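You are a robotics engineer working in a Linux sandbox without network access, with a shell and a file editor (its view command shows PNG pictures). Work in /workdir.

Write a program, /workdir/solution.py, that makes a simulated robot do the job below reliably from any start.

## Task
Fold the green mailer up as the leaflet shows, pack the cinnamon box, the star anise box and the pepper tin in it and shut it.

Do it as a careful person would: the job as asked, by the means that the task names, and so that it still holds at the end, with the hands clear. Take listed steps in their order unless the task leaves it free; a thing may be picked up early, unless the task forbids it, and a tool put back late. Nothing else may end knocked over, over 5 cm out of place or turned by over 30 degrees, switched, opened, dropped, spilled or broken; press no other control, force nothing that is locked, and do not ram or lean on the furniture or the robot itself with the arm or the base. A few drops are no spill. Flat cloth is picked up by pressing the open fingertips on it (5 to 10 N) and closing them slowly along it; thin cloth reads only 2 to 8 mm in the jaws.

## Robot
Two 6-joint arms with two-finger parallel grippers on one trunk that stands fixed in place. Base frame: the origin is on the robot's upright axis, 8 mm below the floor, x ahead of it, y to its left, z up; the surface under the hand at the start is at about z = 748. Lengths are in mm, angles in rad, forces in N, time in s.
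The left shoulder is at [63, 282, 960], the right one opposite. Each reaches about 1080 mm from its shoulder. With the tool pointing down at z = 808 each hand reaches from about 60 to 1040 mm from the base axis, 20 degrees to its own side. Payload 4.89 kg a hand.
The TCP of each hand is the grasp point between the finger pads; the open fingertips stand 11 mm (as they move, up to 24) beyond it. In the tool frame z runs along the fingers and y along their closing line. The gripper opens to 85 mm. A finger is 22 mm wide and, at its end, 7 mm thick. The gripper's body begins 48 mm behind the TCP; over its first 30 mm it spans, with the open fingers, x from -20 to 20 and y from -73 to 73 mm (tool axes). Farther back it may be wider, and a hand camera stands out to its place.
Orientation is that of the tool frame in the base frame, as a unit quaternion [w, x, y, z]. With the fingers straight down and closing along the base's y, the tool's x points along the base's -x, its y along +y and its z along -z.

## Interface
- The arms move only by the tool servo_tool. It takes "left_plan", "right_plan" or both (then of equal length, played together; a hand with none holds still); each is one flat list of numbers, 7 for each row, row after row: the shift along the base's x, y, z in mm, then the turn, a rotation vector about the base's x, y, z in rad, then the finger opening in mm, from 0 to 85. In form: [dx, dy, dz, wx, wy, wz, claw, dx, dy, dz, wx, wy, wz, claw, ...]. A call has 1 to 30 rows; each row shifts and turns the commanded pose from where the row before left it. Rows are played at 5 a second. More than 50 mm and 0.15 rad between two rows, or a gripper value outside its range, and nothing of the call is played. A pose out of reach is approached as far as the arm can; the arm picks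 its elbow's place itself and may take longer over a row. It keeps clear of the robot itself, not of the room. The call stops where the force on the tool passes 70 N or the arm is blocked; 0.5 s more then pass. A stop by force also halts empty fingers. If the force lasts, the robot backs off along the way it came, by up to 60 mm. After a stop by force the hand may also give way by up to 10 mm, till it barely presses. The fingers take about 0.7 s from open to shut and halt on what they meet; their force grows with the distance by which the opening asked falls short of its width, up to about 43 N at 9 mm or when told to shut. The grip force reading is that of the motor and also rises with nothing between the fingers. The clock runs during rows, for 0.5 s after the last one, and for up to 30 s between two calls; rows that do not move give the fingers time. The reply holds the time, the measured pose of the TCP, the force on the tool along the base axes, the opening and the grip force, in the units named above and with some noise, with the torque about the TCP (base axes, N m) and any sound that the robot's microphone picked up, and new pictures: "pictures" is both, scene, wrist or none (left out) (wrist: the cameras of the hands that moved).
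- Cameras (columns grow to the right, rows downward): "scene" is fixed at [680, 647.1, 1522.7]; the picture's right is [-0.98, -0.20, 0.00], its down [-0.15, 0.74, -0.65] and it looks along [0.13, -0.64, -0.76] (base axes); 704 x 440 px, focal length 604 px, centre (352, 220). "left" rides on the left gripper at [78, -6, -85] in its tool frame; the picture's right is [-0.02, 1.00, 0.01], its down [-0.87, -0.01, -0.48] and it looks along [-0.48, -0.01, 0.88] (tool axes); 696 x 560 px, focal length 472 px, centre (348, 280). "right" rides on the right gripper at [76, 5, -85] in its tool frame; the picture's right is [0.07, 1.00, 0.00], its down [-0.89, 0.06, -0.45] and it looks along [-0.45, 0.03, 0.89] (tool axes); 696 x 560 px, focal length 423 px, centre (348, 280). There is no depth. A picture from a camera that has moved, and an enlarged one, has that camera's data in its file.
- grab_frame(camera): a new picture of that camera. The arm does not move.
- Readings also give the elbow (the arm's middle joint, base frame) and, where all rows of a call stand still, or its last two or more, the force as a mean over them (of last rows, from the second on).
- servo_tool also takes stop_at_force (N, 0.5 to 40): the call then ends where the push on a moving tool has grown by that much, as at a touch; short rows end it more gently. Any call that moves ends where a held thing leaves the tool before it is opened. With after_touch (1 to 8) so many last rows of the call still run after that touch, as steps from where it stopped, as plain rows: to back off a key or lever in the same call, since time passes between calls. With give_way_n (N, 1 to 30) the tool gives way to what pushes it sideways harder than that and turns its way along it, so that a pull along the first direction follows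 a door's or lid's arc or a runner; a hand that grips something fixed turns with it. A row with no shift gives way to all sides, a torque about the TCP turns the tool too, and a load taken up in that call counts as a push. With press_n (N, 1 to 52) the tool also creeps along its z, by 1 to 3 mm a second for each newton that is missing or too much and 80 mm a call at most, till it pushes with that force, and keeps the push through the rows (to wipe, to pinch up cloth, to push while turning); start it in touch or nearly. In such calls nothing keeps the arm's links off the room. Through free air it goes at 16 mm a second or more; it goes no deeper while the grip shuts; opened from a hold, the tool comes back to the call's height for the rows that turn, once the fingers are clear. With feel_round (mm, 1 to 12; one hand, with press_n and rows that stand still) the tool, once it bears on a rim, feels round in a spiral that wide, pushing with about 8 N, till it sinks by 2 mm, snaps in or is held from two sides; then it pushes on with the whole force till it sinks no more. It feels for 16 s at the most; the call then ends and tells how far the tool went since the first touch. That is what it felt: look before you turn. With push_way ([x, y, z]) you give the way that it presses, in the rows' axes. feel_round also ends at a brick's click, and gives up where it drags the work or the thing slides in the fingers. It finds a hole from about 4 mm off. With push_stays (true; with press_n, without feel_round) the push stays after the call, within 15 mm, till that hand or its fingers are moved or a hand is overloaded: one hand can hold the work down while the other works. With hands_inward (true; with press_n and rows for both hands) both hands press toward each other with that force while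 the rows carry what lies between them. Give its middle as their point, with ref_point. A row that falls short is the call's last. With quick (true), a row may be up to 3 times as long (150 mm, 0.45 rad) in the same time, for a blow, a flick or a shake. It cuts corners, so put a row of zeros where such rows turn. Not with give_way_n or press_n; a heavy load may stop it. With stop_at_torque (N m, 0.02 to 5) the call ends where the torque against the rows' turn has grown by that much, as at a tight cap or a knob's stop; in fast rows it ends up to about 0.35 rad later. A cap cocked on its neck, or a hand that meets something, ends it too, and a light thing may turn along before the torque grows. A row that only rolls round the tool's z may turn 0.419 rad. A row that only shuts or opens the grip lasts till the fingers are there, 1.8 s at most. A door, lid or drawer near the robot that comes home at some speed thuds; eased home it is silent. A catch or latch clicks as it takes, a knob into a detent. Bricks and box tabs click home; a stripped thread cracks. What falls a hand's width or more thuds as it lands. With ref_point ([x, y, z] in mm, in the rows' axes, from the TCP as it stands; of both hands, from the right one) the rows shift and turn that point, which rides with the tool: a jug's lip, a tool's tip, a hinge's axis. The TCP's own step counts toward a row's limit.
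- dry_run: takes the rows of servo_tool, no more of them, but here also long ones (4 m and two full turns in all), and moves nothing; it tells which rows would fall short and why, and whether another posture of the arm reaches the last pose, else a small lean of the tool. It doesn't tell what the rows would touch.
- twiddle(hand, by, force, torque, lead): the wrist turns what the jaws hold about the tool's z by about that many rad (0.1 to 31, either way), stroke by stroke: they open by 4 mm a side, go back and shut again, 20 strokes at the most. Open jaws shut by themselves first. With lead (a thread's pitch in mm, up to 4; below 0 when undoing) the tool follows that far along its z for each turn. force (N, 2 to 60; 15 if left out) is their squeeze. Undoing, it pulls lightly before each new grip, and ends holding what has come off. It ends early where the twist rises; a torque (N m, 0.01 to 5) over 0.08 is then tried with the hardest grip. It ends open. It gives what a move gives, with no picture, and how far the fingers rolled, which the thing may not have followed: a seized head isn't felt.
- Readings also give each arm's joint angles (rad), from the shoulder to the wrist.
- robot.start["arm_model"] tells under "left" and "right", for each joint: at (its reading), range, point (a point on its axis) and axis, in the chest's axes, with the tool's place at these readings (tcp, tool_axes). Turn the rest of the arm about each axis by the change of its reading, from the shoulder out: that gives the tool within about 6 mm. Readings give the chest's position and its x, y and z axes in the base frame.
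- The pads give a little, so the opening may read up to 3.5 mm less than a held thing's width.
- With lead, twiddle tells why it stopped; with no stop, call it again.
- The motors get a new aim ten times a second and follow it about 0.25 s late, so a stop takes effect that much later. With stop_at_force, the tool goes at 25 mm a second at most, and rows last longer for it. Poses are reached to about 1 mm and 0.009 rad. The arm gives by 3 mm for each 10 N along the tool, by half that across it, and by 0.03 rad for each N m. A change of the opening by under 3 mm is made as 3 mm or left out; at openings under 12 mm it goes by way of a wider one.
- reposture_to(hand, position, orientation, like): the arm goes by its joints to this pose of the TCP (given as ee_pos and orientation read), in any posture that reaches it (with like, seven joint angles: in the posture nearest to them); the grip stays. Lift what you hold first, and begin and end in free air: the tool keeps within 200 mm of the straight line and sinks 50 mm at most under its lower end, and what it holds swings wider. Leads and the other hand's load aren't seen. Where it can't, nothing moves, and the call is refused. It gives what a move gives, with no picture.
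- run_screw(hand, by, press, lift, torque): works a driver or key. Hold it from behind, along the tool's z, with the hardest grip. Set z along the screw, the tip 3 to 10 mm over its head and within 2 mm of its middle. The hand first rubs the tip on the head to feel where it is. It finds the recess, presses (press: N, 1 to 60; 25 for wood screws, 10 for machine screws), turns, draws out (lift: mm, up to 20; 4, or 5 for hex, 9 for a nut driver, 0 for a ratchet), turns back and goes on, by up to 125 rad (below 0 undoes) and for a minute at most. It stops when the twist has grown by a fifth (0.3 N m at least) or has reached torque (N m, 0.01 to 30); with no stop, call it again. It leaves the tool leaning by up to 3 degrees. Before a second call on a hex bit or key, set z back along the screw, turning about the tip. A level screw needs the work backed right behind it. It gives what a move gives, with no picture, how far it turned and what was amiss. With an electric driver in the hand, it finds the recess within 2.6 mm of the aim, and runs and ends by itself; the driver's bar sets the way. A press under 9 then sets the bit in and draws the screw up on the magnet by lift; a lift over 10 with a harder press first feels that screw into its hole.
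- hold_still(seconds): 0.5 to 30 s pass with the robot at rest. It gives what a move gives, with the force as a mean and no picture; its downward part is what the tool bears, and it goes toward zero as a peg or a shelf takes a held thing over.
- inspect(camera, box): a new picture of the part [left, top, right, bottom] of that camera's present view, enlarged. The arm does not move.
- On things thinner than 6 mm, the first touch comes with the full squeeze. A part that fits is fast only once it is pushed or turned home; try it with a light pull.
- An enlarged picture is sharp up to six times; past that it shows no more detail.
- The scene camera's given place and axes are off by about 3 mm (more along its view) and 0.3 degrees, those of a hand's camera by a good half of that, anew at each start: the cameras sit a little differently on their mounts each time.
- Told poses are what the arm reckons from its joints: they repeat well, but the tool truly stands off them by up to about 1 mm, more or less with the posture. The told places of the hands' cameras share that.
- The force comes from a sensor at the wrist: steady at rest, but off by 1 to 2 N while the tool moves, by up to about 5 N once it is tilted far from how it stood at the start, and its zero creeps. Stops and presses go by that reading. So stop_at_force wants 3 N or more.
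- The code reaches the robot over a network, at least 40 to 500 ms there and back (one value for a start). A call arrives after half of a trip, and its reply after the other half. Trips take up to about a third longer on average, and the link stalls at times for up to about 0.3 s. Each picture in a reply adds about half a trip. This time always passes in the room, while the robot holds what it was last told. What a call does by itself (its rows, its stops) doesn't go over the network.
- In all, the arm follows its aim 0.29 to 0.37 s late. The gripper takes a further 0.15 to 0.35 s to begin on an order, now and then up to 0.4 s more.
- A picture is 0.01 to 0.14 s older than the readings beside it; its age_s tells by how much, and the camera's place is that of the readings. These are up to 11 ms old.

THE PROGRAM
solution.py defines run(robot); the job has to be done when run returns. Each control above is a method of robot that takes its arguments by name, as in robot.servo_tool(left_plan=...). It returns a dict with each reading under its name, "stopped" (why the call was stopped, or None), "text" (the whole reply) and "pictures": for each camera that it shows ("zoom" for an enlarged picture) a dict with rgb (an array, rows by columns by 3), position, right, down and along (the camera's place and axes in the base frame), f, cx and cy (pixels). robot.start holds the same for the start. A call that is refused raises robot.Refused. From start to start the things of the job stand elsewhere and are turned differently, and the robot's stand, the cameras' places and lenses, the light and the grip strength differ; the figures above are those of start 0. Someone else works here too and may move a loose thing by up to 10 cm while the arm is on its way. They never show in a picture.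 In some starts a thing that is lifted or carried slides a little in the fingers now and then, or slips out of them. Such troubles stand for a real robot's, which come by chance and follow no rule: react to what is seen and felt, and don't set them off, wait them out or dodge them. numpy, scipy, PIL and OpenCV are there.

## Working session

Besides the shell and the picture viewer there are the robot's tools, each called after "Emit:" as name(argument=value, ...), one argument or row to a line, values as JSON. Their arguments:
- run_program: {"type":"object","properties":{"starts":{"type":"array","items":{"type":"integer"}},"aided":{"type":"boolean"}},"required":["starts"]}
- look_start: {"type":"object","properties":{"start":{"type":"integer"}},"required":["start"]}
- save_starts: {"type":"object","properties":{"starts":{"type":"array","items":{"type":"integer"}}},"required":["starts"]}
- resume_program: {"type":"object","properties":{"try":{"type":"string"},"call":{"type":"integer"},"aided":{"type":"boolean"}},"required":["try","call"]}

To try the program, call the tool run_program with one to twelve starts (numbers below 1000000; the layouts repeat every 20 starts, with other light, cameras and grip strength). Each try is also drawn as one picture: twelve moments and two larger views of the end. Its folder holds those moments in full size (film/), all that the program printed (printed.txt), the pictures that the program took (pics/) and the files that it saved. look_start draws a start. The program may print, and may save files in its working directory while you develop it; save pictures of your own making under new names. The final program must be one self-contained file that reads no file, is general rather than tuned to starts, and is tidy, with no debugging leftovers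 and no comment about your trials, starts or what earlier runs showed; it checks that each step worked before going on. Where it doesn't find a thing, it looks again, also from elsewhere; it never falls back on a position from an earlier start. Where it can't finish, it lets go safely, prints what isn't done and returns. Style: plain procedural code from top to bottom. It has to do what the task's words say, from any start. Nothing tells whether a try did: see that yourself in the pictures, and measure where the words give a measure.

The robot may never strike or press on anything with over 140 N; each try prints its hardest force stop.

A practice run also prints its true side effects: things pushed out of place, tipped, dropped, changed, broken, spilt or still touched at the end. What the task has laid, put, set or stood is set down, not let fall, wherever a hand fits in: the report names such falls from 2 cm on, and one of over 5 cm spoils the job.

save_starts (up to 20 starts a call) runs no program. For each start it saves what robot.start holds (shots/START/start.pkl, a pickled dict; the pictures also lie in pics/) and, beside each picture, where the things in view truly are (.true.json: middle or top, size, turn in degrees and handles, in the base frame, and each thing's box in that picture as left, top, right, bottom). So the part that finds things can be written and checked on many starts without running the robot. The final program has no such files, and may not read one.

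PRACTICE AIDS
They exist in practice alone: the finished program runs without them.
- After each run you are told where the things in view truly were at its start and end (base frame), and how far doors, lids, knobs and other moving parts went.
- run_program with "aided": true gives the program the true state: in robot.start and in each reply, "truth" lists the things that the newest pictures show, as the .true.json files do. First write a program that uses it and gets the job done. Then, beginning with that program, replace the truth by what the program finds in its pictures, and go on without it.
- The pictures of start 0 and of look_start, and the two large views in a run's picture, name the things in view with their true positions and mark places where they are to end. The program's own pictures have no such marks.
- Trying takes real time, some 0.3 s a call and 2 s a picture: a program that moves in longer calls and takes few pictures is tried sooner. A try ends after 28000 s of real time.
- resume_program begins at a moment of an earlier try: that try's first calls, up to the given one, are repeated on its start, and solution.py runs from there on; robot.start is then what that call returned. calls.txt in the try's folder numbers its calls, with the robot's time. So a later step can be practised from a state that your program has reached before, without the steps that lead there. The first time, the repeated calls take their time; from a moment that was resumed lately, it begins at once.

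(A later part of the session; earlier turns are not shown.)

```bash
cd /workdir; for d in $(ls -d runs/*|tail -2); do echo $d; cat $d/log.txt; done
```

```text
runs/018_start14
box [662.   26.  729.7] -88.0 95.7 54.1 61.22789973276157
hold t=10 L[23.5 -1.1 8.5] F[0.8 -2.8 31.2] R[25.8 -131.3 -0.0] F[3.6 -1.7 6.8]  box 0.0 0.0 -88
in 4.0 t=12 L[23.5 -1.1 8.5] F[1.2 -2.5 30.4] R[25.0 -126.4 0.3] F[2.6 -12.9 8.5]  box 0.0 0.0 -88
in 6.8 t=14 L[23.5 -1.1 8.5] F[2.1 4.9 29.2] R[25.0 -126.3 0.4] F[2.4 -22.1 10.5]  box 0.0 0.0 -88
4 t=15 R[25.5 -125.1 1.3] F[-0.3 -13.9 -0.7] fw=1 box 0.0 1.0 -88
8 t=16 R[25.4 -125.2 3.9] F[1.9 -13.8 -1.0] fw=4 box 0.0 1.0 -88
12 t=17 R[25.4 -124.7 7.3] F[1.2 -15.5 -1.1] fw=7 box 0.0 1.0 -88
16 t=18 R[25.4 -123.9 11.7] F[1.2 -15.9 -0.8] fw=11 box 0.0 1.0 -88
20 t=19 R[25.6 -123.5 15.1] F[1.5 -16.5 -1.2] fw=14 box 0.0 1.0 -88
25 t=20 R[25.6 -115.2 22.0] F[0.1 -0.2 -0.5]  box 0.0 1.0 -88
30 t=22 R[25.5 -113.8 25.6] F[-0.0 -0.6 -0.7]  box 0.0 1.0 -88
40 t=23 R[25.3 -108.0 34.4] F[0.3 -0.6 -0.3]  box 0.0 1.0 -88
50 t=25 R[25.4 -101.5 40.5] F[0.3 -0.3 -0.8]  box 0.0 1.0 -88
  rel t=26  box 0.0 1.0 -88
runs/018_start4
box [421.   63.  733.7] -81.0 88.7 51.1 53.90527004543476
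hold t=11 L[24.2 -0.4 8.6] F[-2.3 0.1 42.9] R[25.3 -121.1 -0.5] F[0.8 -0.0 4.4]  box 0.0 0.0 -81
in 4.0 t=13 L[24.3 -0.4 8.6] F[-2.6 0.5 42.8] R[25.0 -116.3 -0.2] F[1.9 -13.4 7.8]  box 0.0 0.0 -81
in 6.7 t=14 L[24.3 -0.4 8.6] F[0.6 8.2 39.9] R[25.1 -116.3 -0.2] F[-0.4 -22.1 9.2]  box 0.0 0.0 -81
4 t=16 R[25.1 -116.2 0.1] F[0.2 -18.6 -1.1]  box 0.0 0.0 -81
8 t=17 R[25.0 -115.9 3.5] F[-3.2 -19.0 -1.0] fw=4 box 0.0 0.0 -81
12 t=18 R[25.1 -115.2 6.4] F[-2.9 -18.1 -1.4] fw=7 box 0.0 0.0 -81
16 t=19 R[24.9 -114.9 9.6] F[-0.1 -18.3 -1.6] fw=11 box 0.0 0.0 -81
20 t=21 R[25.1 -114.1 13.3] F[-3.1 -17.6 -1.0] fw=15 box 0.0 0.0 -81
25 t=22 R[25.3 -113.0 17.4] F[-1.6 -18.4 0.2] fw=19 box 0.0 0.0 -81
30 t=23 R[24.9 -111.5 21.6] F[-0.4 -20.6 2.9] fw=24 box 0.0 0.0 -81
40 t=25 R[25.1 -106.4 30.8] F[-0.4 -20.6 7.6] fw=35 box 0.0 0.0 -81
50 t=26 R[25.1 -99.9 38.8] F[0.8 -19.5 11.7] fw=46 box 0.2 1.0 -81
  rel t=28 fw=19 box 0.2 1.0 -81
```

```bash
cd /workdir
cat > dev/lib1.py <<'EOF'
import numpy as np
from scipy.spatial.transform import Rotation
X, Y, Z = np.eye(3)
HANDS = {1: 'right', -1: 'left'}
S = {}
B = {}

def unit(v): return np.asarray(v, float) / np.linalg.norm(v)
def rot(axis, deg): return Rotation.from_rotvec(unit(axis) * np.radians(deg)).as_matrix()
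def cs(d): return np.cos(np.radians(d)), np.sin(np.radians(d))
def tiplen(w): return np.sqrt(57.5 ** 2 - (w / 2 - 5.5) ** 2) - 33
def measured(s):
    r = S['reply']; w, x, y, z = r[HANDS[s] + '_orientation']
    return np.array(r[HANDS[s] + '_ee_pos'], float), Rotation.from_quat([x, y, z, w]).as_matrix(), float(np.clip(r[HANDS[s] + '_gripper_width'], 0, 85))
def force(s): return B['R'].T @ S['reply'][HANDS[s] + '_ft_force']
def init(robot):
    S['robot'] = robot; S['reply'] = robot.start
    for s in HANDS:
        p, R, w = measured(s); S[s] = (p, R, w if w > 3 else 0.)
def go(ways, step=45, turn=0.14, wait=0, **kw):
    ways = {s: w if isinstance(w, list) else [w] for s, w in ways.items()}
    plan = {s: [] for s in ways}
    for i in range(max(map(len, ways.values()))):
        goal = {s: w[min(i, len(w) - 1)] for s, w in ways.items()}
        move = {s: np.r_[g[0] - S[s][0], Rotation.from_matrix(g[1] @ S[s][1].T).as_rotvec()] for s, g in goal.items()}
        n = 1 + int(max(max(np.linalg.norm(m[:3]) / step, np.linalg.norm(m[3:]) / turn) for m in move.values()))
        for s in ways: plan[s] += [[*(move[s] / n), goal[s][2]]] * n
        gapcheck(goal, move, n)
        S.update(goal)
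    for s in ways: plan[s] += [[0] * 6 + [S[s][2]]] * wait
    for i in range(0, len(plan[s]), 30):
        S['reply'] = S['robot'].servo_tool(**{HANDS[s] + '_plan': np.ravel(plan[s][i:i + 30]).astype(float).tolist() for s in ways}, **kw)
        snd = [l for l in S['reply']['text'].split('\n') if 'sound' in l or 'heard' in l or 'short' in l]
        if snd: print('   SOUND', snd)
        if S['reply']['stopped']:
            print('   STOPPED', S['reply']['stopped'])
            for s in HANDS: S[s] = measured(s)[:2] + (S[s][2],)
            return False
    return True
def grip(s, out, back, camera):
    """Tool axes in the box frame for the hand of side s."""
    z = -unit([s * np.tan(np.radians(out)), np.tan(np.radians(back)), 1]); c, n = cs(camera)
    tilt = Rotation.align_vectors([z], [-Z])[0].as_matrix()
    x = tilt @ [s * c, n, 0]
    return np.column_stack([x, np.cross(z, x), z])
def at(tip, R, w=0):
    Rw = B['R'] @ R
    return B['o'] + B['R'] @ np.asarray(tip, float) - Rw[:, 2] * tiplen(w), Rw, w
def tip(s):
    p, R, w = measured(s); return B['R'].T @ (p + R[:, 2] * tiplen(w) - B['o'])
TIP = np.array([[x * i, y * j, z] for x, y, z in ((11, 6.5, 0), (6.5, 12.5, -7)) for i in (1, -1) for j in (1, -1)])
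def reach(R, n): return (TIP @ (R.T @ n)).max()
def shifted(s, d): return S[s][0] + B['R'] @ np.asarray(d, float), S[s][1], S[s][2]
def press(s, x, y, R, newton):
    go({s: at([x, y, 9 + reach(R, -Z)], R)}, wait=2); f0 = force(s); d = 12
    for _ in range(5):
        go({s: shifted(s, -d * Z)}, step=2, wait=2); f = (force(s) - f0)[2]
        if f > newton - 3: break
        d = min(10, (newton - f) / 2.8)
    show('press %.0f' % f, [s])
def behind(hinge, u, v, deg, radius, R, w=0):
    c, n = cs(deg); way = c * v - n * u
    p = hinge + radius * (c * u + n * v) - way * (1.5 + reach(R, way))
    p[2] = max(p[2], 1.5 + reach(R, -Z))
    return at(p, R, w)
def prise(s, hinge, u, length, R, newton, deg=65):
    def edge(t, q):
        c, n = cs(t); return at(hinge + (q * c + 1.5 * n + 11) * u + (q * n - 1.5 * c) * Z - 3 * Z, R)
    go({s: at(hinge + (length + 17) * u + 6 * Z, R)}, wait=2); f0 = force(s)
    go({s: edge(0, length + 6)}, step=2); d = 4; e = 0
    for _ in range(6):
        go({s: edge(0, length - d), -s: shifted(-s, (d - e) * u * .8)}, step=2, wait=2); e = d
        f = (force(s) - f0) @ u
        if f > newton - 2: break
        d += min(4, (newton - f) / 3.5)
    show('in %.1f' % d)
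    go({s: [edge(t, length - d + 3 * cs(t)[1]) for t in np.linspace(0, deg, 9)[1:]]}, step=4, wait=2); show('prised')
    go({s: [edge(deg, length + 8), edge(deg - 10, length + 18)], -s: shifted(-s, -d * u * .8)}, step=6, wait=2); show('  rel', [])

# ---- development only
np.set_printoptions(precision=1, suppress=True, linewidth=200)
_print = print
def print(*a, **k):
    with open('log.txt', 'a') as f: _print(*a, file=f, **k)
def truth(): return {t['name'].replace('green mailer ', ''): t for t in S['reply'].get('truth', [])}
_seen = {}
def show(tag, hands=(-1, 1)):
    T = truth(); f = lambda v: ' '.join('%.0f' % x for x in v)
    now = {''.join(x[0] for x in n.split()): t['now'] for n, t in sorted(T.items()) if 'now' in t}
    ch = {k: v for k, v in now.items() if abs(v - _seen.get(k, 0)) > .7}; _seen.update(ch)
    m = T.get('green mailer')
    print(tag, 't=%.0f' % S['reply']['time'], *[f"{HANDS[s][0].upper()}[{f(tip(s))}] F[{f(force(s))}]" for s in hands], ' '.join('%s=%.0f' % kv for kv in ch.items()),
          'box %s %d%s' % (f((B['R'].T @ (m['centre'] - B['o']))[:2]), m['yaw'], ' tilt %d' % m['tilt'] if m['tilt'] else '') if m else '')
def boxfromtruth():
    T = truth(); m = T['green mailer']; c = np.array(m['centre']); Hs = []
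    for s in ('left', 'right'):
        if s + ' inner wall' in T: Hs.append(np.linalg.norm(T[s + ' inner wall']['pivot'] - c) - 7.3)
        if s + ' wall top' in T: Hs.append(np.linalg.norm(T[s + ' wall top']['pivot'] - c))
    a = m['size'][0] / 2 + .2
    B.update(o=np.array([c[0], c[1], m['foot_top_z'][0] - .3]), R=rot(Z, m['yaw']), a=a, b=m['size'][1] / 2 + .1, H=np.mean(Hs) - a)
    print('box', B['o'], m['yaw'], B['a'], B['b'], round(B['H'], 1), len(T))
def retrack():
    m = truth()['green mailer']; B['o'][:2] = m['centre'][:2]; B['R'] = rot(Z, m['yaw'])
def hand_boxes(w):
    T = tiplen(w); o = w / 2; L = []
    for s in (1, -1):
        def add(n, x, y0, y1, z0, z1): L.append((n, [-x, min(s * y0, s * y1), z0], [x, max(s * y0, s * y1), z1]))
        add('pad', 11, o, o + 6.5, T - 37, T); add('back', 8, o + 6, o + 12.5, T - 43, T - 6); add('knuckle', 14, o + 2, o + 29, T - 56, T - 42)
        top = 60 + 4 * w / 85
        for k in range(4):
            z1 = T - 56 + (-72 - (T - 56)) * k / 4; z0 = T - 56 + (-72 - (T - 56)) * (k + 1) / 4
            add('link', 20, max(2, o + 2 - (o - 5) * (k + 1) / 3), max(o + 29 + (top - o - 29) * min(1, (k + 1.6) / 4), o + 29 + (top - o - 29) * k / 4), z0, z1)
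    L += [('palm', [-20, -43, -103], [20, 43, -65]), ('palm', [-15, -22, -70], [15, 22, -48]), ('drv', [-13, -50 - 18 * w / 85, -78 - 17 * w / 85], [13, 50 + 18 * w / 85, -65]), ('body', [-38, -24, -280], [38, 24, -102]), ('body', [-24, -38, -280], [24, 38, -102]), ('box', [-55, -18, -121], [-29, 18, -83]), ('cam', [64, -20, -118], [102, 20, -83]), ('stalk', [38, -9, -130], [70, 9, -104])]
    return L
_pts = {}
def hand_pts(w):
    k = round(w)
    if k not in _pts:
        ps = []
        for n, lo, hi in hand_boxes(k):
            P = np.stack(np.meshgrid(*[np.linspace(l, u, max(2, int((u - l) / 12) + 2)) for l, u in zip(lo, hi)]), -1).reshape(-1, 3); ps.append(P[((P == lo) | (P == hi)).any(1)])
        _pts[k] = np.vstack(ps)
    return _pts[k]
def dist_to_hand(P, pose, skip=()):
    Q = (P - pose[0]) @ pose[1]; best = (1e9, '')
    for n, l, u in hand_boxes(pose[2]):
        if n in skip: continue
        d = np.maximum(np.array(l) - Q, Q - np.array(u)); best = min(best, ((np.linalg.norm(np.maximum(d, 0), axis=1) + np.minimum(d.max(1), 0)).min(), n))
    return best
def gapcheck(goal, move, n):
    best = (1e9, '')
    for f in np.linspace(0, 1, min(n, 6) + 1)[1:]:
        p = {s: (S[s][0] + f * move[s][:3], Rotation.from_rotvec(f * move[s][3:]).as_matrix() @ S[s][1], goal[s][2]) if s in goal else S[s] for s in HANDS}
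        best = min(best, dist_to_hand(hand_pts(p[1][2]) @ p[1][1].T + p[1][0], p[-1]))
    if best[0] < 12: print('   HANDS GAP %.0f %s' % best)
EOF
cat > dev/e7.py <<'EOF'
def walls():
    a,b,H=B['a'],B['b'],B['H']
    RH=grip(-1,35,0,0); RV=grip(1,0,0,-90); hinge=np.array([25,-b,1.5])
    go({-1:at([20,0,70],RH),1:at([25,-b-H-17,70],RV)})
    press(-1,25,0,RH,50)
    prise(1,hinge,-Y,H,RV,30)
    go({-1:[shifted(-1,30*Z),at([-50,25,25],RH)]},step=15); retrack()
    press(-1,-50,25,RH,25)
    R=grip(1,10,-10,-90); hinge=np.array([45,-b,1.5])
    go({1:[behind(hinge,-Y,Z,t,q,R) for t,q in ((45,H+25),(20,H+22))]},step=15)
    arc=lambda ts:[behind(hinge,-Y,Z,t,H-14,R) for t in ts]
    go({1:[behind(hinge,-Y,Z,30,H-4,R)]+arc(range(45,151,15))},step=7,wait=2); show('over')
    S['reply']=S['robot'].hold_still(seconds=15); show('held')
    go({1:arc(range(135,59,-15))+[behind(hinge,-Y,Z,60,H+30,R)]},step=12,wait=2); show('  rel',[])
    y=b+H+60; W=H-9.5; RV=grip(1,0,0,0); RH2=grip(-1,35,-10,0)
    go({-1:[shifted(-1,50*Z),at([-30,y,40],RH2)],1:[at([a+40,-b,130],grip(1,0,0,-45)),at([a+W+6,y,80],RV)]}); retrack()
    press(-1,-30,y,RH2,35)
    prise(1,np.array([a-11,y,1.5]),X,W,RV,20)
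    R=grip(1,45,0,-90); RH=grip(-1,35,-20,-90)
    go({-1:[shifted(-1,50*Z),at([-45,0,70],RH)],1:[at([a+W+15,y,50],RV),at([a+W+15,y,30],R)]}); retrack()
    press(-1,-45,0,RH,30)
    hinge=np.array([a+10,b,1.5])
    def under(t,x=a+10): c,n=cs(t); return at([x,b+(H+58)*c-6*n,1.5+(H+58)*n+6*c],R)
    go({1:[under(0,a+W+10),under(0)]},step=6,wait=2); show('under')
    for t in (15,30,50,70,90):
        go({1:[under(t-10),under(t)]},step=10); show('lift%d'%t)
def run(robot):
    init(robot); B.update(o=np.zeros(3),R=rot(Z,-90))
    c=np.array(truth()['green mailer']['centre']); D=B['R']@grip(1,0,0,-90)
    go({1:(c+[40,-30,330],rot(Y,25)@D,85),-1:(np.array([500,330,1050.]),D,85)},pictures='both')
    boxfromtruth(); walls()
EOF
cat dev/lib1.py dev/e7.py > solution.py; python3 -c "
import solution as s; print(s.grip(1,0,0,-90), s.grip(-1,35,0,0))"
```

```text
[[ 0. -1. -0.]
 [-1. -0. -0.]
 [ 0.  0. -1.]] [[-0.8  0.   0.6]
 [ 0.   1.  -0. ]
 [-0.6  0.  -0.8]]
```

Emit:
run_program(
  starts=[14],
  aided=true,
)

```text
start 14: the program ran to its end; ended at 122 s after 47 calls; force stops 1, the hardest at 70 N; side effects: spice mailer is still touched; picture: runs/019_start14/film.png
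truly, at the start (base frame, mm): green mailer middle [662.0, 26.0, 732.0], turned -88.0 degrees; cinnamon box middle [748.0, -293.0, 740.0], turned 147.0 degrees; green mailer inside top [667.0, 26.0, 733.0], turned -88.0 degrees; star anise box middle [857.0, 236.0, 739.0], turned -5.0 degrees; pepper tin middle [625.0, 286.0, 739.0], turned 14.0 degrees; green mailer left inner wall middle [656.0, 220.0, 732.0], turned to -0.0 degrees (shut 90.0, open 0.0); green mailer left front ear middle [575.0, 139.0, 732.0], turned to -0.0 degrees (shut 90.0, open 0.0); green mailer left wall top middle [657.0, 187.0, 732.0], turned to -0.0 degrees (shut 90.0, open 0.0); green mailer left outer wall middle [658.0, 153.0, 732.0], turned to -0.0 degrees (shut 90.0, open 0.0); green mailer left back ear middle [742.0, 144.0, 732.0], turned to 0.0 degrees (shut 90.0, open 0.0); green mailer front wall middle [578.0, 24.0, 732.0], turned to 0.0 degrees (shut 90.0, open 0.0); green mailer right inner wall middle [668.0, -168.0, 732.0], turned to -0.0 degrees (shut 90.0, open 0.0); green mailer right front ear middle [582.0, -92.0, 732.0], turned to -0.0 degrees (shut 90.0, open 0.0); green mailer right wall top middle [667.0, -134.0, 732.0], turned to -0.0 degrees (shut 90.0, open 0.0); green mailer right outer wall middle [666.0, -100.0, 732.0], turned to -0.0 degrees (shut 90.0, open 0.0); green mailer back wall middle [747.0, 29.0, 732.0], turned to -0.0 degrees (shut 90.0, open 0.0)
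truly, at the end (base frame, mm): green mailer middle [683.0, 25.0, 732.0], turned -83.0 degrees; cinnamon box middle [748.0, -293.0, 740.0], turned 147.0 degrees; green mailer inside top [687.0, 26.0, 733.0], turned -83.0 degrees; star anise box middle [857.0, 236.0, 739.0], turned -5.0 degrees; pepper tin middle [625.0, 286.0, 739.0], turned 14.0 degrees; green mailer left outer wall middle [668.0, 151.0, 732.0], turned to 0.0 degrees (shut 90.0, open 0.0); green mailer left front ear middle [611.0, 133.0, 761.0], turned to -1.1 degrees (shut 90.0, open 0.0); green mailer front wall middle [625.0, 18.0, 762.0], turned to 81.5 degrees (shut 90.0, open 0.0); green mailer left wall top middle [664.0, 185.0, 732.0], turned to -0.0 degrees (shut 90.0, open 0.0); green mailer left back ear middle [752.0, 150.0, 732.0], turned to 0.1 degrees (shut 90.0, open 0.0); green mailer back wall middle [768.0, 36.0, 732.0], turned to 0.1 degrees (shut 90.0, open 0.0); green mailer left inner wall middle [660.0, 218.0, 732.0], turned to -0.0 degrees (shut 90.0, open 0.0); green mailer right back ear middle [780.0, -80.0, 732.0], turned to 0.0 degrees (shut 90.0, open 0.0); green mailer right outer wall middle [698.0, -100.0, 732.0], turned to 0.0 degrees (shut 90.0, open 0.0); green mailer right wall top middle [703.0, -134.0, 732.0], turned to 0.0 degrees (shut 90.0, open 0.0); green mailer right front ear middle [639.0, -97.0, 761.0], turned to -1.1 degrees (shut 90.0, open 0.0)
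truly, parts that move: green mailer left inner wall turns from 90 (shut) to 0 (open) degrees: -0 at the start, -0 to -0 on the way, -0 at the end; green mailer left front ear turns from 90 (shut) to 0 (open) degrees: -0 at the start, -5 to -0 on the way, -1.1 at the end; green mailer left wall top turns from 90 (shut) to 0 (open) degrees: -0 at the start, -0 to -0 on the way, -0 at the end; green mailer left outer wall turns from 90 (shut) to 0 (open) degrees: -0 at the start, -0 to 0.1 on the way, 0 at the end; green mailer left back ear turns from 90 (shut) to 0 (open) degrees: 0 at the start, 0 to 0.1 on the way, 0.1 at the end; green mailer front wall turns from 90 (shut) to 0 (open) degrees: 0 at the start, 0 to 137.2 on the way, 81.5 at the end; green mailer right inner wall turns from 90 (shut) to 0 (open) degrees: -0 at the start, -0 to -0 on the way, -0 at the end; green mailer right front ear turns from 90 (shut) to 0 (open) degrees: -0 at the start, -5 to -0 on the way, -1.1 at the end
```

```bash
cd /workdir; for d in $(ls -d runs/*|tail -1); do echo $d; cat $d/log.txt; done
```

```text
runs/019_start14
   SOUND ['right hand out of reach, approached as far as the arm can: row 5 (row 5: joint 3 at its end (1 is at the shoulder); short by 13.0 mm and 0.035 rad)']
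box [662.   26.  729.7] -88.0 95.7 54.1 61.2 16
   HANDS GAP 10 link
press 49 t=15 L[24 -0 8] F[-1 -13 47]  box 0 0 -88
in 17.4 t=27 L[24 -3 9] F[3 19 38] R[35 -126 -0] F[2 -31 14]  box 0 1 -88
   HANDS GAP 11 link
   HANDS GAP 10 link
   HANDS GAP 11 link
   HANDS GAP 10 link
   HANDS GAP 10 link
   STOPPED stopped in row 17 (right hand): the force on the tool passed its limit at 70 N (the readings are from after the stop); the commanded pose is now the measured one
prised t=31 L[24 -2 10] F[2 1 1] R[36 -103 45] F[1 -3 -2] fw=50 box 0 3 -88
  rel t=35 fw=24 box 1 15 -88
press 23 t=42 L[-50 26 9] F[2 -7 20]  box 0 0 -88
over t=50 L[-50 29 9] F[4 4 18] R[44 -17 36] F[-0 -4 4] fw=137 lfe=-4 rfe=-4 box 2 8 -83
held t=66 L[-50 29 9] F[3 4 18] R[44 -17 35] F[-0 -4 4] lfe=-5 rfe=-5 box 2 8 -83
  rel t=70 fw=82 lfe=-1 rfe=-1 box 2 8 -83
press 33 t=81 L[-30 176 8] F[1 -8 30]  box 0 1 -83
in 7.6 t=90 L[-29 177 8] F[-11 -7 30] R[148 176 0] F[21 -3 5]  box 0 1 -83
prised t=94 L[-29 177 8] F[-9 -7 30] R[116 176 41] F[2 -0 -1] rlw=69 box 0 1 -83
  rel t=97 rlw=33 box 0 1 -83
press 30 t=109 L[-45 0 6] F[1 -3 27]  box 0 0 -83
under t=112 L[-45 0 6] F[2 -3 28] R[105 175 10] F[3 -1 -4] rlw=54 box 0 0 -83
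lift15 t=114 L[-45 0 6] F[1 -4 27] R[105 169 40] F[2 -0 -5] bw=8 l=3 rlw=63 box 0 0 -83
lift30 t=116 L[-45 0 6] F[1 -3 27] R[105 156 69] F[2 -0 -3] bw=0 l=-0 rlw=35 box 0 0 -83
lift50 t=118 L[-45 0 6] F[2 -3 27] R[105 128 99] F[1 0 -3]  box 0 0 -83
lift70 t=120 L[-45 0 6] F[1 -3 28] R[105 91 117] F[1 -0 -2]  box 0 0 -83
lift90 t=122 L[-45 0 6] F[1 -3 27] R[105 50 123] F[2 0 -3]  box 0 0 -83
```

View /workdir/runs/019_start14/film.png

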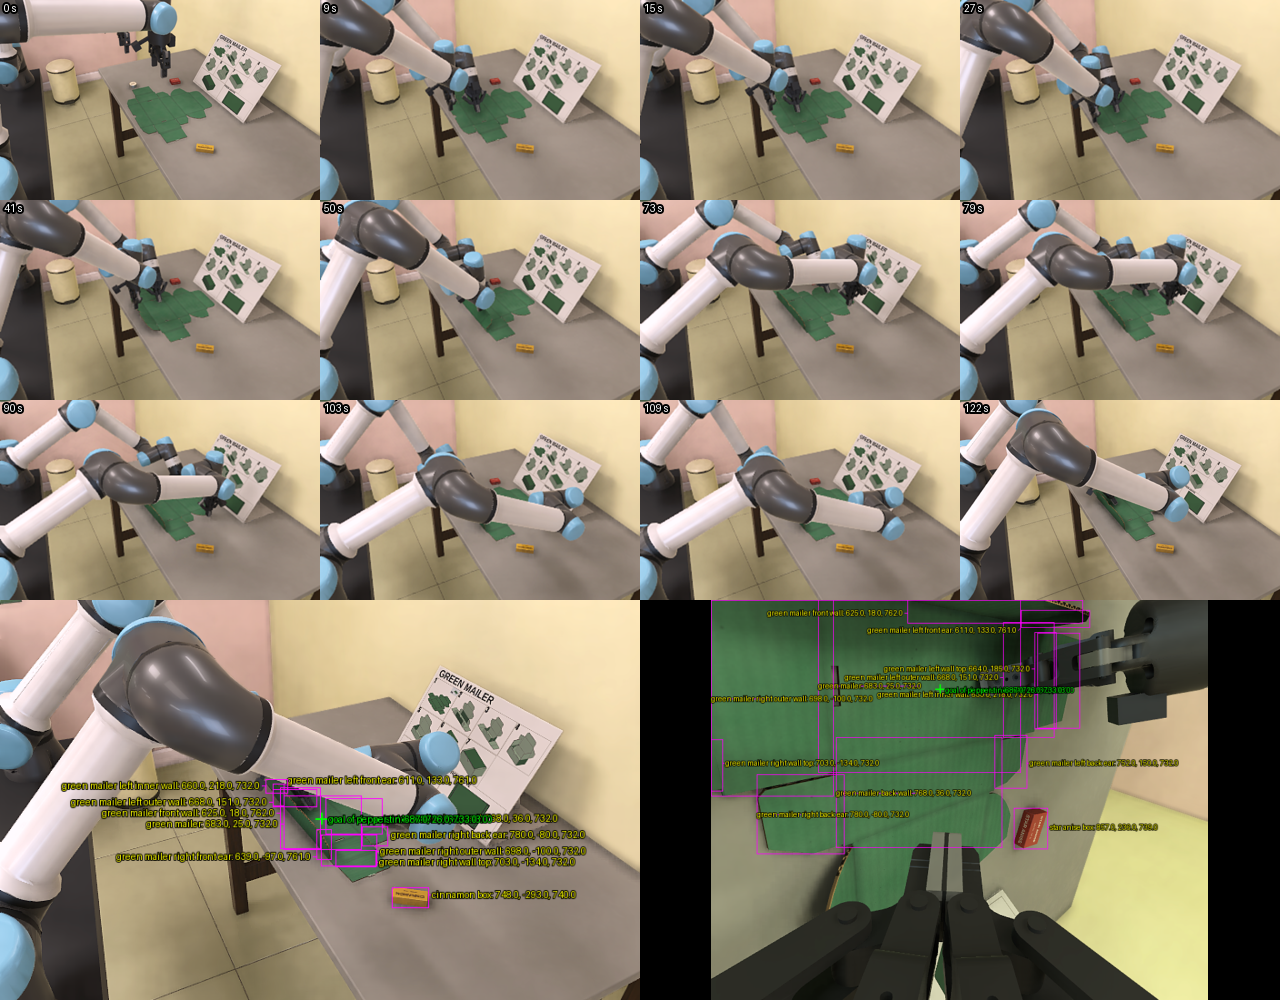

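```bash
cd /workdir; head -c 1500 runs/019_start14/calls.txt; ls runs/019_start14 runs/019_start14/film
```

```text
1 2.1 s servo_tool
2 5.4 s servo_tool
3 6.9 s servo_tool
4 9.4 s servo_tool
5 11.7 s servo_tool
6 13.6 s servo_tool
7 14.9 s servo_tool
8 17.3 s servo_tool
9 19.2 s servo_tool
10 21.3 s servo_tool
11 22.8 s servo_tool
12 24.5 s servo_tool
13 26.0 s servo_tool
14 27.3 s servo_tool
15 31.2 s servo_tool
16 34.6 s servo_tool
17 37.1 s servo_tool
18 38.4 s servo_tool
19 40.9 s servo_tool
20 42.4 s servo_tool
21 44.1 s servo_tool
22 49.9 s servo_tool
23 65.5 s hold_still
24 69.8 s servo_tool
25 73.2 s servo_tool
26 74.5 s servo_tool
27 77.0 s servo_tool
28 79.1 s servo_tool
29 80.6 s servo_tool
30 82.1 s servo_tool
31 84.9 s servo_tool
32 87.2 s servo_tool
33 88.7 s servo_tool
34 90.0 s servo_tool
35 94.3 s servo_tool
36 96.7 s servo_tool
37 101.2 s servo_tool
38 102.7 s servo_tool
39 105.2 s servo_tool
40 107.2 s servo_tool
41 108.7 s servo_tool
42 112.4 s servo_tool
43 114.1 s servo_tool
44 115.8 s servo_tool
45 117.7 s servo_tool
46 119.6 s servo_tool
47 121.5 s servo_tool
runs/019_start14:
calls.txt
film
film.png
log.txt
pics
printed.txt
solution.py

runs/019_start14/film:
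00_0s.png
01_9s.png
02_15s.png
03_27s.png
04_41s.png
05_50s.png
06_73s.png
07_79s.png
08_90s.png
09_103s.png
10_109s.png
11_122s.png
```

```bash
cd /workdir; cat > dev/e8.py <<'EOF'
def err():
    for s in (-1,1):
        p,R,w=measured(s); print('      err',s,B['R'].T@(p-S[s][0]),np.degrees(B['R'].T@Rotation.from_matrix(R@S[s][1].T).as_rotvec()),w,S['reply'][HANDS[s]+'_joint angles'], B['R'].T@S['reply'][HANDS[s]+'_wrist_torque'])
def run(robot):
    init(robot); B.update(o=np.array([662,26,729.7]),R=rot(Z,-88)); a,b,H=95.7,54.1,61.2
    R=grip(1,0,0,-90); hinge=np.array([25,-b,1.5]); u=-Y; RH=grip(-1,35,0,0)
    go({-1:at([20,0,70],RH),1:at([25,-b-H-17,70],R)},pictures='wrist')
    press(-1,25,0,RH,50)
    def edge(t, q):
        c, n = cs(t); return at(hinge + (q * c + 1.5 * n + 11) * u + (q * n - 1.5 * c) * Z - 3 * Z, R)
    go({1:at(hinge+(H+17)*u+6*Z,R)}); go({1:edge(0,H+6)},step=2); e=0
    for d in (4,7,10,13):
        go({1: edge(0, H - d), -1: shifted(-1, (d - e) * u * .8)}, step=2, wait=2); e=d; show('in %d'%d); err()
    print(S['reply']['text'])
    for t in (15,30,45,60):
        go({1:[edge(t-7,H-d+3*cs(t-7)[1]),edge(t,H-d+3*cs(t)[1])]},step=4); show('up%d'%t); err()
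EOF
cat dev/lib1.py dev/e8.py > solution.py
```

```text
(no output)
```

Emit:
run_program(
  starts=[14],
  aided=true,
)

```text
start 14: the program ran to its end; ended at 29 s after 16 calls; force stops 0; side effects: spice mailer is still touched; spice mailer front is still touched; picture: runs/020_start14/film.png
truly, at the start (base frame, mm): green mailer middle [662.0, 26.0, 732.0], turned -88.0 degrees; cinnamon box middle [748.0, -293.0, 740.0], turned 147.0 degrees; green mailer inside top [667.0, 26.0, 733.0], turned -88.0 degrees; star anise box middle [857.0, 236.0, 739.0], turned -5.0 degrees; pepper tin middle [625.0, 286.0, 739.0], turned 14.0 degrees; green mailer left inner wall middle [656.0, 220.0, 732.0], turned to -0.0 degrees (shut 90.0, open 0.0); green mailer left front ear middle [575.0, 139.0, 732.0], turned to -0.0 degrees (shut 90.0, open 0.0); green mailer left wall top middle [657.0, 187.0, 732.0], turned to -0.0 degrees (shut 90.0, open 0.0); green mailer left outer wall middle [658.0, 153.0, 732.0], turned to -0.0 degrees (shut 90.0, open 0.0); green mailer left back ear middle [742.0, 144.0, 732.0], turned to 0.0 degrees (shut 90.0, open 0.0); green mailer front wall middle [578.0, 24.0, 732.0], turned to 0.0 degrees (shut 90.0, open 0.0); green mailer right inner wall middle [668.0, -168.0, 732.0], turned to -0.0 degrees (shut 90.0, open 0.0); green mailer right front ear middle [582.0, -92.0, 732.0], turned to -0.0 degrees (shut 90.0, open 0.0); green mailer right wall top middle [667.0, -134.0, 732.0], turned to -0.0 degrees (shut 90.0, open 0.0); green mailer right outer wall middle [666.0, -100.0, 732.0], turned to -0.0 degrees (shut 90.0, open 0.0); green mailer back wall middle [747.0, 29.0, 732.0], turned to -0.0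 degrees (shut 90.0, open 0.0)
truly, at the end (base frame, mm): green mailer middle [665.0, 27.0, 732.0], turned -88.0 degrees; cinnamon box middle [748.0, -293.0, 740.0], turned 147.0 degrees; green mailer inside top [670.0, 27.0, 733.0], turned -88.0 degrees; star anise box middle [857.0, 236.0, 739.0], turned -5.0 degrees; green mailer front wall middle [594.0, 24.0, 757.0], turned to 55.8 degrees (shut 90.0, open 0.0); green mailer back wall middle [751.0, 30.0, 732.0], turned to 0.0 degrees (shut 90.0, open 0.0); green mailer right front ear middle [599.0, -92.0, 756.0], turned to 0.1 degrees (shut 90.0, open 0.0); green mailer right outer wall middle [670.0, -100.0, 732.0], turned to 0.1 degrees (shut 90.0, open 0.0); green mailer left outer wall middle [661.0, 153.0, 732.0], turned to 0.2 degrees (shut 90.0, open 0.0); green mailer right back ear middle [753.0, -86.0, 732.0], turned to 0.1 degrees (shut 90.0, open 0.0); green mailer left front ear middle [590.0, 140.0, 756.0], turned to 0.1 degrees (shut 90.0, open 0.0); green mailer right wall top middle [671.0, -134.0, 732.0], turned to -0.0 degrees (shut 90.0, open 0.0); green mailer left back ear middle [745.0, 145.0, 732.0], turned to 0.1 degrees (shut 90.0, open 0.0); green mailer left wall top middle [659.0, 187.0, 732.0], turned to 0.0 degrees (shut 90.0, open 0.0); green mailer lid middle [834.0, 33.0, 732.0], turned to -0.0 degrees (shut 90.0, open 0.0); green mailer right inner wall middle [673.0, -167.0, 732.0], turned to -0.0 degrees (shut 90.0, open 0.0)
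truly, parts that move: green mailer left inner wall turns from 90 (shut) to 0 (open) degrees: -0 at the start, -0 to -0 on the way, -0 at the end; green mailer left front ear turns from 90 (shut) to 0 (open) degrees: -0 at the start, -0 to 0.1 on the way, 0.1 at the end; green mailer left wall top turns from 90 (shut) to 0 (open) degrees: -0 at the start, -0 to -0 on the way, 0 at the end; green mailer left outer wall turns from 90 (shut) to 0 (open) degrees: -0 at the start, -0 to 0.2 on the way, 0.2 at the end; green mailer left back ear turns from 90 (shut) to 0 (open) degrees: 0 at the start, 0 to 0.1 on the way, 0.1 at the end; green mailer front wall turns from 90 (shut) to 0 (open) degrees: 0 at the start, 0 to 55.8 on the way, 55.8 at the end; green mailer right inner wall turns from 90 (shut) to 0 (open) degrees: -0 at the start, -0 to -0 on the way, -0 at the end; green mailer right front ear turns from 90 (shut) to 0 (open) degrees: -0 at the start, -0 to 0.1 on the way, 0.1 at the end
```

```bash
cd /workdir; for d in $(ls -d runs/*|tail -1); do echo $d; cat $d/log.txt; done
```

```text
runs/020_start14
press 49 t=13 L[24 -1 9] F[-1 -13 46]  box 0 0 -88
in 4 t=19 L[24 -1 9] F[-0 -6 44] R[24 -126 -0] F[2 -15 11]  box 0 1 -88
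      err -1 [-0.9  2.3 22.4] [ 0.7 -0.9  0. ] 0.0 [0.208, 0.813, 0.0, 1.702, 2.697, 0.969, -1.276] [-0.1 -0.1 -0. ]
      err 1 [-1.  -3.8  2.9] [-0.3 -0.2  0.2] 0.0 [0.504, 0.674, 0.0, 1.752, 2.419, 1.571, 0.466] [-0.1 -0.  -0. ]
in 7 t=20 L[24 -1 9] F[3 4 41] R[24 -126 -0] F[2 -24 13]  box 0 1 -88
      err -1 [-1.   4.4 22.4] [ 1.5 -1.   0. ] 0.0 [0.208, 0.813, 0.0, 1.71, 2.719, 0.967, -1.276] [ 0.1 -0.2  0. ]
      err 1 [-1.  -6.5  3. ] [-0.8 -0.2  0.3] 0.0 [0.504, 0.675, 0.0, 1.745, 2.405, 1.567, 0.464] [-0.4 -0.1 -0. ]
in 10 t=22 L[24 -1 9] F[4 12 40] R[24 -126 0] F[2 -31 14]  box 0 1 -88
      err -1 [-1.1  6.8 22.3] [ 1.9 -1.1 -0. ] 0.0 [0.208, 0.812, 0.0, 1.716, 2.733, 0.969, -1.274] [ 0.3 -0.2  0. ]
      err 1 [-1.  -9.1  3.2] [-1.2 -0.3  0.3] 0.0 [0.503, 0.677, 0.0, 1.74, 2.395, 1.564, 0.463] [-0.4 -0.  -0. ]
in 13 t=23 L[24 -1 9] F[4 18 38] R[24 -126 0] F[5 -41 17]  box 0 1 -88
      err -1 [-1.2  8.9 22.3] [ 2.4 -1.1  0.1] 0.0 [0.208, 0.812, 0.0, 1.723, 2.747, 0.97, -1.271] [ 0.5 -0.2  0.1]
      err 1 [ -1.  -11.7   3.3] [-2.  -0.4  0.3] 0.0 [0.501, 0.681, 0.0, 1.731, 2.377, 1.562, 0.461] [-0.7 -0.1 -0. ]
time: 23.3
left_ee_pos: [660.8, 16.1, 757.8]
left_orientation: [0.237, 0.664, 0.68, -0.201]
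left_ft_force: [18.4, -3.6, 37.6]
left_mean force: [18.52, -3.86, 37.78]
left_wrist_torque: [-0.21, -0.53, 0.1]
left_gripper_width: 0.0
left_grasp_force: 34.8
left_joint angles: [0.208, 0.812, 0.0, 1.723, 2.747, 0.97, -1.271]
left_elbow: [360.0, 349.0, 1252.0]
right_ee_pos: [537.9, -2.3, 754.2]
right_orientation: [-0.017, -0.02, 1.0, -0.004]
right_ft_force: [-41.0, -6.2, 17.4]
right_mean force: [-41.02, -6.37, 17.23]
right_wrist_torque: [-0.12, 0.66, -0.03]
right_gripper_width: 0.0
right_grasp_force: 34.4
right_joint angles: [0.501, 0.681, 0.0, 1.731, 2.377, 1.562, 0.461]
right_elbow: [291.0, -285.0, 1290.0]
left joints allow a turn about the tool's z of: [1.745, -4.189]
right joints allow a turn about the tool's z of: [2.443, -3.491]
chest position: [-1.4, -0.3, 960.0]
chest axes: [[1.0, 0.0, 0.0017], [0.0, 1.0, 0.0002], [-0.0017, -0.0002, 1.0]]
up15 t=25 L[23 -1 9] F[2 17 39] R[24 -123 6] F[2 -30 0] fw=5 box -1 3 -88
      err -1 [-2.1  8.6 22.3] [ 2.1 -1.1  0. ] 0.0 [0.208, 0.81, 0.0, 1.723, 2.742, 0.972, -1.272] [ 0.4 -0.1  0. ]
      err 1 [-0.8 -9.5 -3.6] [-1.8 -0.3  0.3] 0.0 [0.499, 0.672, 0.0, 1.724, 2.365, 1.56, 0.457] [-0.6  0.   0. ]
up30 t=26 L[23 -1 9] F[2 17 38] R[24 -120 20] F[1 -32 5] fw=18 box -1 3 -88
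      err -1 [-2.1  8.6 22.3] [ 2.3 -1.   0.2] 0.0 [0.208, 0.81, 0.0, 1.723, 2.742, 0.972, -1.272] [ 0.5 -0.1  0.1]
      err 1 [ -0.6 -10.3  -2.3] [-1.8 -0.3  0.4] 0.0 [0.496, 0.653, 0.0, 1.712, 2.334, 1.56, 0.456] [-0.6  0.  -0. ]
up45 t=28 L[23 -1 9] F[2 17 38] R[24 -112 36] F[4 -34 18] fw=36 box -1 3 -88
      err -1 [-2.1  8.7 22.3] [ 2.3 -1.   0.2] 0.0 [0.208, 0.81, 0.0, 1.723, 2.744, 0.974, -1.272] [ 0.5 -0.1  0.1]
      err 1 [-0.8 -9.5  3.1] [-1.5 -0.3  0.3] 0.0 [0.492, 0.635, 0.0, 1.688, 2.297, 1.564, 0.452] [-0.5 -0.1 -0.1]
up60 t=29 L[23 -1 9] F[2 18 38] R[24 -97 51] F[5 -24 28] fw=56 box -1 3 -88
      err -1 [-2.1  8.7 22.3] [ 2.3 -1.   0.2] 0.0 [0.208, 0.81, 0.0, 1.723, 2.744, 0.974, -1.272] [ 0.4 -0.1  0.1]
      err 1 [-0.8 -4.8  9.5] [-0.2 -0.3  0.2] 0.0 [0.485, 0.628, 0.0, 1.656, 2.276, 1.573, 0.447] [-0.2 -0.1 -0. ]
```

```bash
cd /workdir
python3 - <<'EOF'
s=open('/workdir/dev/lib1.py').read()
s=s.replace("if S['reply']['stopped']:\n","if S['reply']['stopped'] or 'out of reach' in S['reply']['text']:\n")
s=s.replace("def press(s, x, y, R, newton):\n    go({s: at([x, y, 9 + reach(R, -Z)], R)}","def press(s, x, y, R, newton, w=0, z=3):\n    go({s: at([x, y, z + 6 + reach(R, -Z)], R, w)}")
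s=s.replace("# ---- development only","def rest(seconds): S['reply'] = S['robot'].hold_still(seconds=seconds)\n# ---- development only")
open('/workdir/dev/lib1.py','w').write(s)
EOF
cat > dev/s_walls.py <<'EOF'
def walls():
    a,b,H=B['a'],B['b'],B['H']
    RH=grip(-1,40,0,0); RV=grip(1,0,0,-90); hinge=np.array([25,-b,1.5])
    go({-1:at([15,10,70],RH),1:at([25,-b-H-17,70],RV)})
    press(-1,20,10,RH,50)
    prise(1,hinge,-Y,H,RV,32,60)
    RP=grip(1,15,0,0); RH=grip(-1,40,5,0); yh=b+H-18
    go({-1:shifted(-1,35*Z)},step=8); retrack()
    go({-1:at([-45,yh,25],RH),1:at([35,-b-H+15,H+30],RP,60)})
    press(-1,-45,yh,RH,40)
    go({1:[at([35,-b-H+20,12],RP,60),at([35,-b-H+35,14],RP,60),at([35,-b,H-27],RP,60)]},step=10); show('at wall')
    go({1:at([35,-b,H-27],RP,0)},wait=4); show('pinched')
    def lift(t): c,n=cs(t); return at([35,b-2*b*c,H-27+2*b*n],RP,0)
    go({1:[lift(t) for t in range(10,61,10)]},step=10); show('lifted'); rest(4)
    go({1:[lift(t) for t in (50,40,32)]},step=10); show('lowered')
    RS=grip(-1,30,0,0); xs=-a-H-25
    go({-1:shifted(-1,30*Z)},step=10)
    go({-1:[at([-70,yh,140],RH),at([xs,0,140],RS,66)]})
    go({1:[lift(t) for t in (20,10,0)],-1:[at([xs,0,z],RS,66) for z in (110,80,40)]},step=15); show('down'); retrack()
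    press(-1,xs,0,RS,45,66)
    go({1:at([35,-b,H-27],RP,60)},wait=4)
    R=grip(1,50,0,-90); hinge=np.array([a-25,b,1.5]); q=H+45
    go({1:[at([35,-b-10,H+30],RP,60),at([a+80,0,110],R,0),behind(hinge+85*X,Y,Z,18,q,R)]}); show('beside')
    arc=lambda ts,q:[behind(hinge,Y,Z,t,q,R) for t in ts]
    go({1:arc([18,30,45,60],q)},step=12); show('back60')
    go({1:arc(range(75,151,15),q)},step=12); show('back150'); rest(15)
    go({1:arc(range(135,59,-15),q)},step=20,wait=2); show('  rel',[])
    R2=grip(1,20,-15,-90); h2=np.array([25,-b,1.5])
    go({1:[behind(hinge+90*X,Y,Z,60,q,R),at([a+70,-b-H,100],R),behind(h2,-Y,Z,50,H+40,R2),behind(h2,-Y,Z,25,H+20,R2)]}); retrack()
    arc=lambda ts:[behind(h2,-Y,Z,t,H-14,R2) for t in ts]
    go({1:[behind(h2,-Y,Z,35,H-4,R2)]+arc(range(45,151,15))},step=7,wait=2); show('front150'); rest(15)
    go({1:arc(range(135,59,-15))+[behind(h2,-Y,Z,60,H+30,R2)]},step=12,wait=2); show('  rel',[])
EOF
cat > dev/e9.py <<'EOF'
def run(robot):
    init(robot); B.update(o=np.zeros(3),R=rot(Z,-90))
    c=np.array(truth()['green mailer']['centre']); D=B['R']@grip(1,0,0,-90)
    go({1:(c+[0,-60,310],rot(Y,20)@D,85),-1:(np.array([500,330,1050.]),D,85)},pictures='both')
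    boxfromtruth(); walls()
EOF
cat dev/lib1.py dev/s_walls.py dev/e9.py > solution.py; cat > dev/last.sh <<'EOF'
cd /workdir; for d in $(ls -d runs/*|tail -${1:-1}); do echo $d; cat $d/log.txt; done
EOF
```

```text
(no output)
```

Emit:
run_program(
  starts=[9],
  aided=true,
)

```text
start 9: the program ran to its end; ended at 140 s after 41 calls; force stops 0; side effects: spice mailer left inner is still touched; picture: runs/021_start9/film.png
truly, at the start (base frame, mm): green mailer middle [584.0, 18.0, 732.0], turned -100.0 degrees; cinnamon box middle [738.0, 213.0, 739.0], turned 139.0 degrees; green mailer inside top [589.0, 18.0, 733.0], turned -100.0 degrees; star anise box middle [603.0, 369.0, 739.0], turned 61.0 degrees; pepper tin middle [618.0, -360.0, 739.0], turned 90.0 degrees; green mailer left inner wall middle [618.0, 202.0, 732.0], turned to -0.0 degrees (shut 90.0, open 0.0); green mailer left wall top middle [612.0, 170.0, 732.0], turned to -0.0 degrees (shut 90.0, open 0.0); green mailer left outer wall middle [606.0, 136.0, 732.0], turned to -0.0 degrees (shut 90.0, open 0.0); green mailer left front ear middle [523.0, 141.0, 732.0], turned to -0.0 degrees (shut 90.0, open 0.0); green mailer left back ear middle [685.0, 111.0, 732.0], turned to 0.0 degrees (shut 90.0, open 0.0); green mailer right inner wall middle [551.0, -165.0, 732.0], turned to -0.0 degrees (shut 90.0, open 0.0); green mailer right wall top middle [557.0, -133.0, 732.0], turned to -0.0 degrees (shut 90.0, open 0.0); green mailer right outer wall middle [563.0, -100.0, 732.0], turned to -0.0 degrees (shut 90.0, open 0.0); green mailer right front ear middle [484.0, -74.0, 732.0], turned to -0.0 degrees (shut 90.0, open 0.0); green mailer right back ear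 middle [646.0, -104.0, 732.0], turned to 0.0 degrees (shut 90.0, open 0.0); green mailer front wall middle [502.0, 33.0, 732.0], turned to 0.0 degrees (shut 90.0, open 0.0)
truly, at the end (base frame, mm): green mailer middle [563.0, 23.0, 732.0], turned -108.0 degrees; cinnamon box middle [738.0, 213.0, 739.0], turned 139.0 degrees; star anise box middle [603.0, 369.0, 739.0], turned 61.0 degrees; pepper tin middle [618.0, -360.0, 739.0], turned 90.0 degrees; green mailer left inner wall middle [619.0, 201.0, 732.0], turned to 0.5 degrees (shut 90.0, open 0.0); green mailer left wall top middle [609.0, 169.0, 732.0], turned to -0.5 degrees (shut 90.0, open 0.0); green mailer left outer wall middle [599.0, 137.0, 732.0], turned to -0.0 degrees (shut 90.0, open 0.0); green mailer front wall middle [487.0, 47.0, 747.0], turned to 30.4 degrees (shut 90.0, open 0.0); green mailer left back ear middle [656.0, 108.0, 759.0], turned to -1.2 degrees (shut 90.0, open 0.0); green mailer left front ear middle [521.0, 151.0, 746.0], turned to 0.4 degrees (shut 90.0, open 0.0); green mailer right front ear middle [455.0, -57.0, 746.0], turned to -0.0 degrees (shut 90.0, open 0.0); green mailer left lid wing middle [691.0, 87.0, 832.0], turned to 0.4 degrees (shut 90.0, open 0.0); green mailer right outer wall middle [527.0, -91.0, 732.0], turned to 0.4 degrees (shut 90.0, open 0.0); green mailer right wall top middle [516.0, -123.0, 732.0], turned to -0.4 degrees (shut 90.0, open 0.0); green mailer back wall middle [622.0, 4.0, 761.0], turned to 73.3 degrees (shut 90.0, open 0.0); green mailer right back ear middle [589.0, -100.0, 759.0], turned to -1.2 degrees (shut 90.0, open 0.0)
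truly, parts that move: green mailer left inner wall turns from 90 (shut) to 0 (open) degrees: -0 at the start, -0 to 4.9 on the way, 0.5 at the end; green mailer left wall top turns from 90 (shut) to 0 (open) degrees: -0 at the start, -0.5 to 5.2 on the way, -0.5 at the end; green mailer left outer wall turns from 90 (shut) to 0 (open) degrees: -0 at the start, -0.7 to 3 on the way, -0 at the end; green mailer left front ear turns from 90 (shut) to 0 (open) degrees: -0 at the start, -0 to 0.4 on the way, 0.4 at the end; green mailer left back ear turns from 90 (shut) to 0 (open) degrees: 0 at the start, -7.7 to 1.4 on the way, -1.2 at the end; green mailer right inner wall turns from 90 (shut) to 0 (open) degrees: -0 at the start, -0 to -0 on the way, -0 at the end; green mailer right wall top turns from 90 (shut) to 0 (open) degrees: -0 at the start, -0.4 to -0 on the way, -0.4 at the end; green mailer right outer wall turns from 90 (shut) to 0 (open) degrees: -0 at the start, -2 to 1.1 on the way, 0.4 at the end
```

```bash
sh /workdir/dev/last.sh
```

```text
runs/021_start9
box [584.   18.  729.7] -100.0 89.2 53.6 60.1 16
press 50 t=14 L[21 10 10] F[-2 -13 51]  box -0 1 -100
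in 10.3 t=24 L[21 10 10] F[2 14 43] R[25 -124 1] F[0 -31 16]  box -0 1 -100
prised t=28 L[20 10 10] F[0 14 43] R[25 -98 51] F[5 -22 24] fw=55 box -0 2 -100
  rel t=31 fw=25 box -0 2 -100
press 38 t=45 L[-45 96 10] F[0 -11 39]  box 0 0 -100
at wall t=48 L[-46 98 10] F[-0 -4 36] R[35 -56 33] F[-0 -6 2] fw=55 box -1 3 -99
pinched t=50 L[-46 98 10] F[-0 -4 37] R[35 -51 33] F[-1 4 0] fw=88 box -1 3 -99
lifted t=53 L[-46 98 10] F[-0 -4 37] R[34 -1 124] F[-5 1 -8] bw=57 fw=32 low=2 row=1 box -1 27 -99 tilt 58
lowered t=60 L[-46 98 10] F[-0 -4 37] R[35 -34 90] F[-4 7 -4] bw=32 fw=57 box -1 11 -100 tilt 32
down t=66 L[-174 1 39] F[-1 0 -0] R[35 -53 34] F[-0 1 1] bw=26 fw=89 low=1 box -0 1 -100 tilt 1
press 44 t=75 L[-174 2 8] F[4 -5 44] low=-1 box 1 -1 -100
beside t=82 L[-174 2 8] F[5 -4 44] R[150 160 16] F[-1 1 -2] row=0 box 1 0 -100
back60 t=86 L[-177 2 8] F[-4 -7 44] R[65 120 85] F[-0 4 -2] bw=39 lbe=1 liw=5 low=3 lwt=5 l=-3 rlw=42 box -6 5 -98 tilt 13
back150 t=91 L[-179 -0 7] F[-8 -9 41] R[70 -29 66] F[14 5 1] bw=140 lbe=-8 liw=0 lwt=2 rbe=-7 rlw=35 row=-2 box -2 -30 -109 tilt 5
  rel t=111 bw=74 lbe=-1 lwt=-0 l=-20 rbe=-1 rlw=29 box -1 -30 -109 tilt 2
front150 t=120 L[-180 0 7] F[-7 -7 40] R[25 -16 29] F[-1 -1 -1] fw=30 low=-0 row=0 box 0 0 -108
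  rel t=140  box 0 0 -108
```

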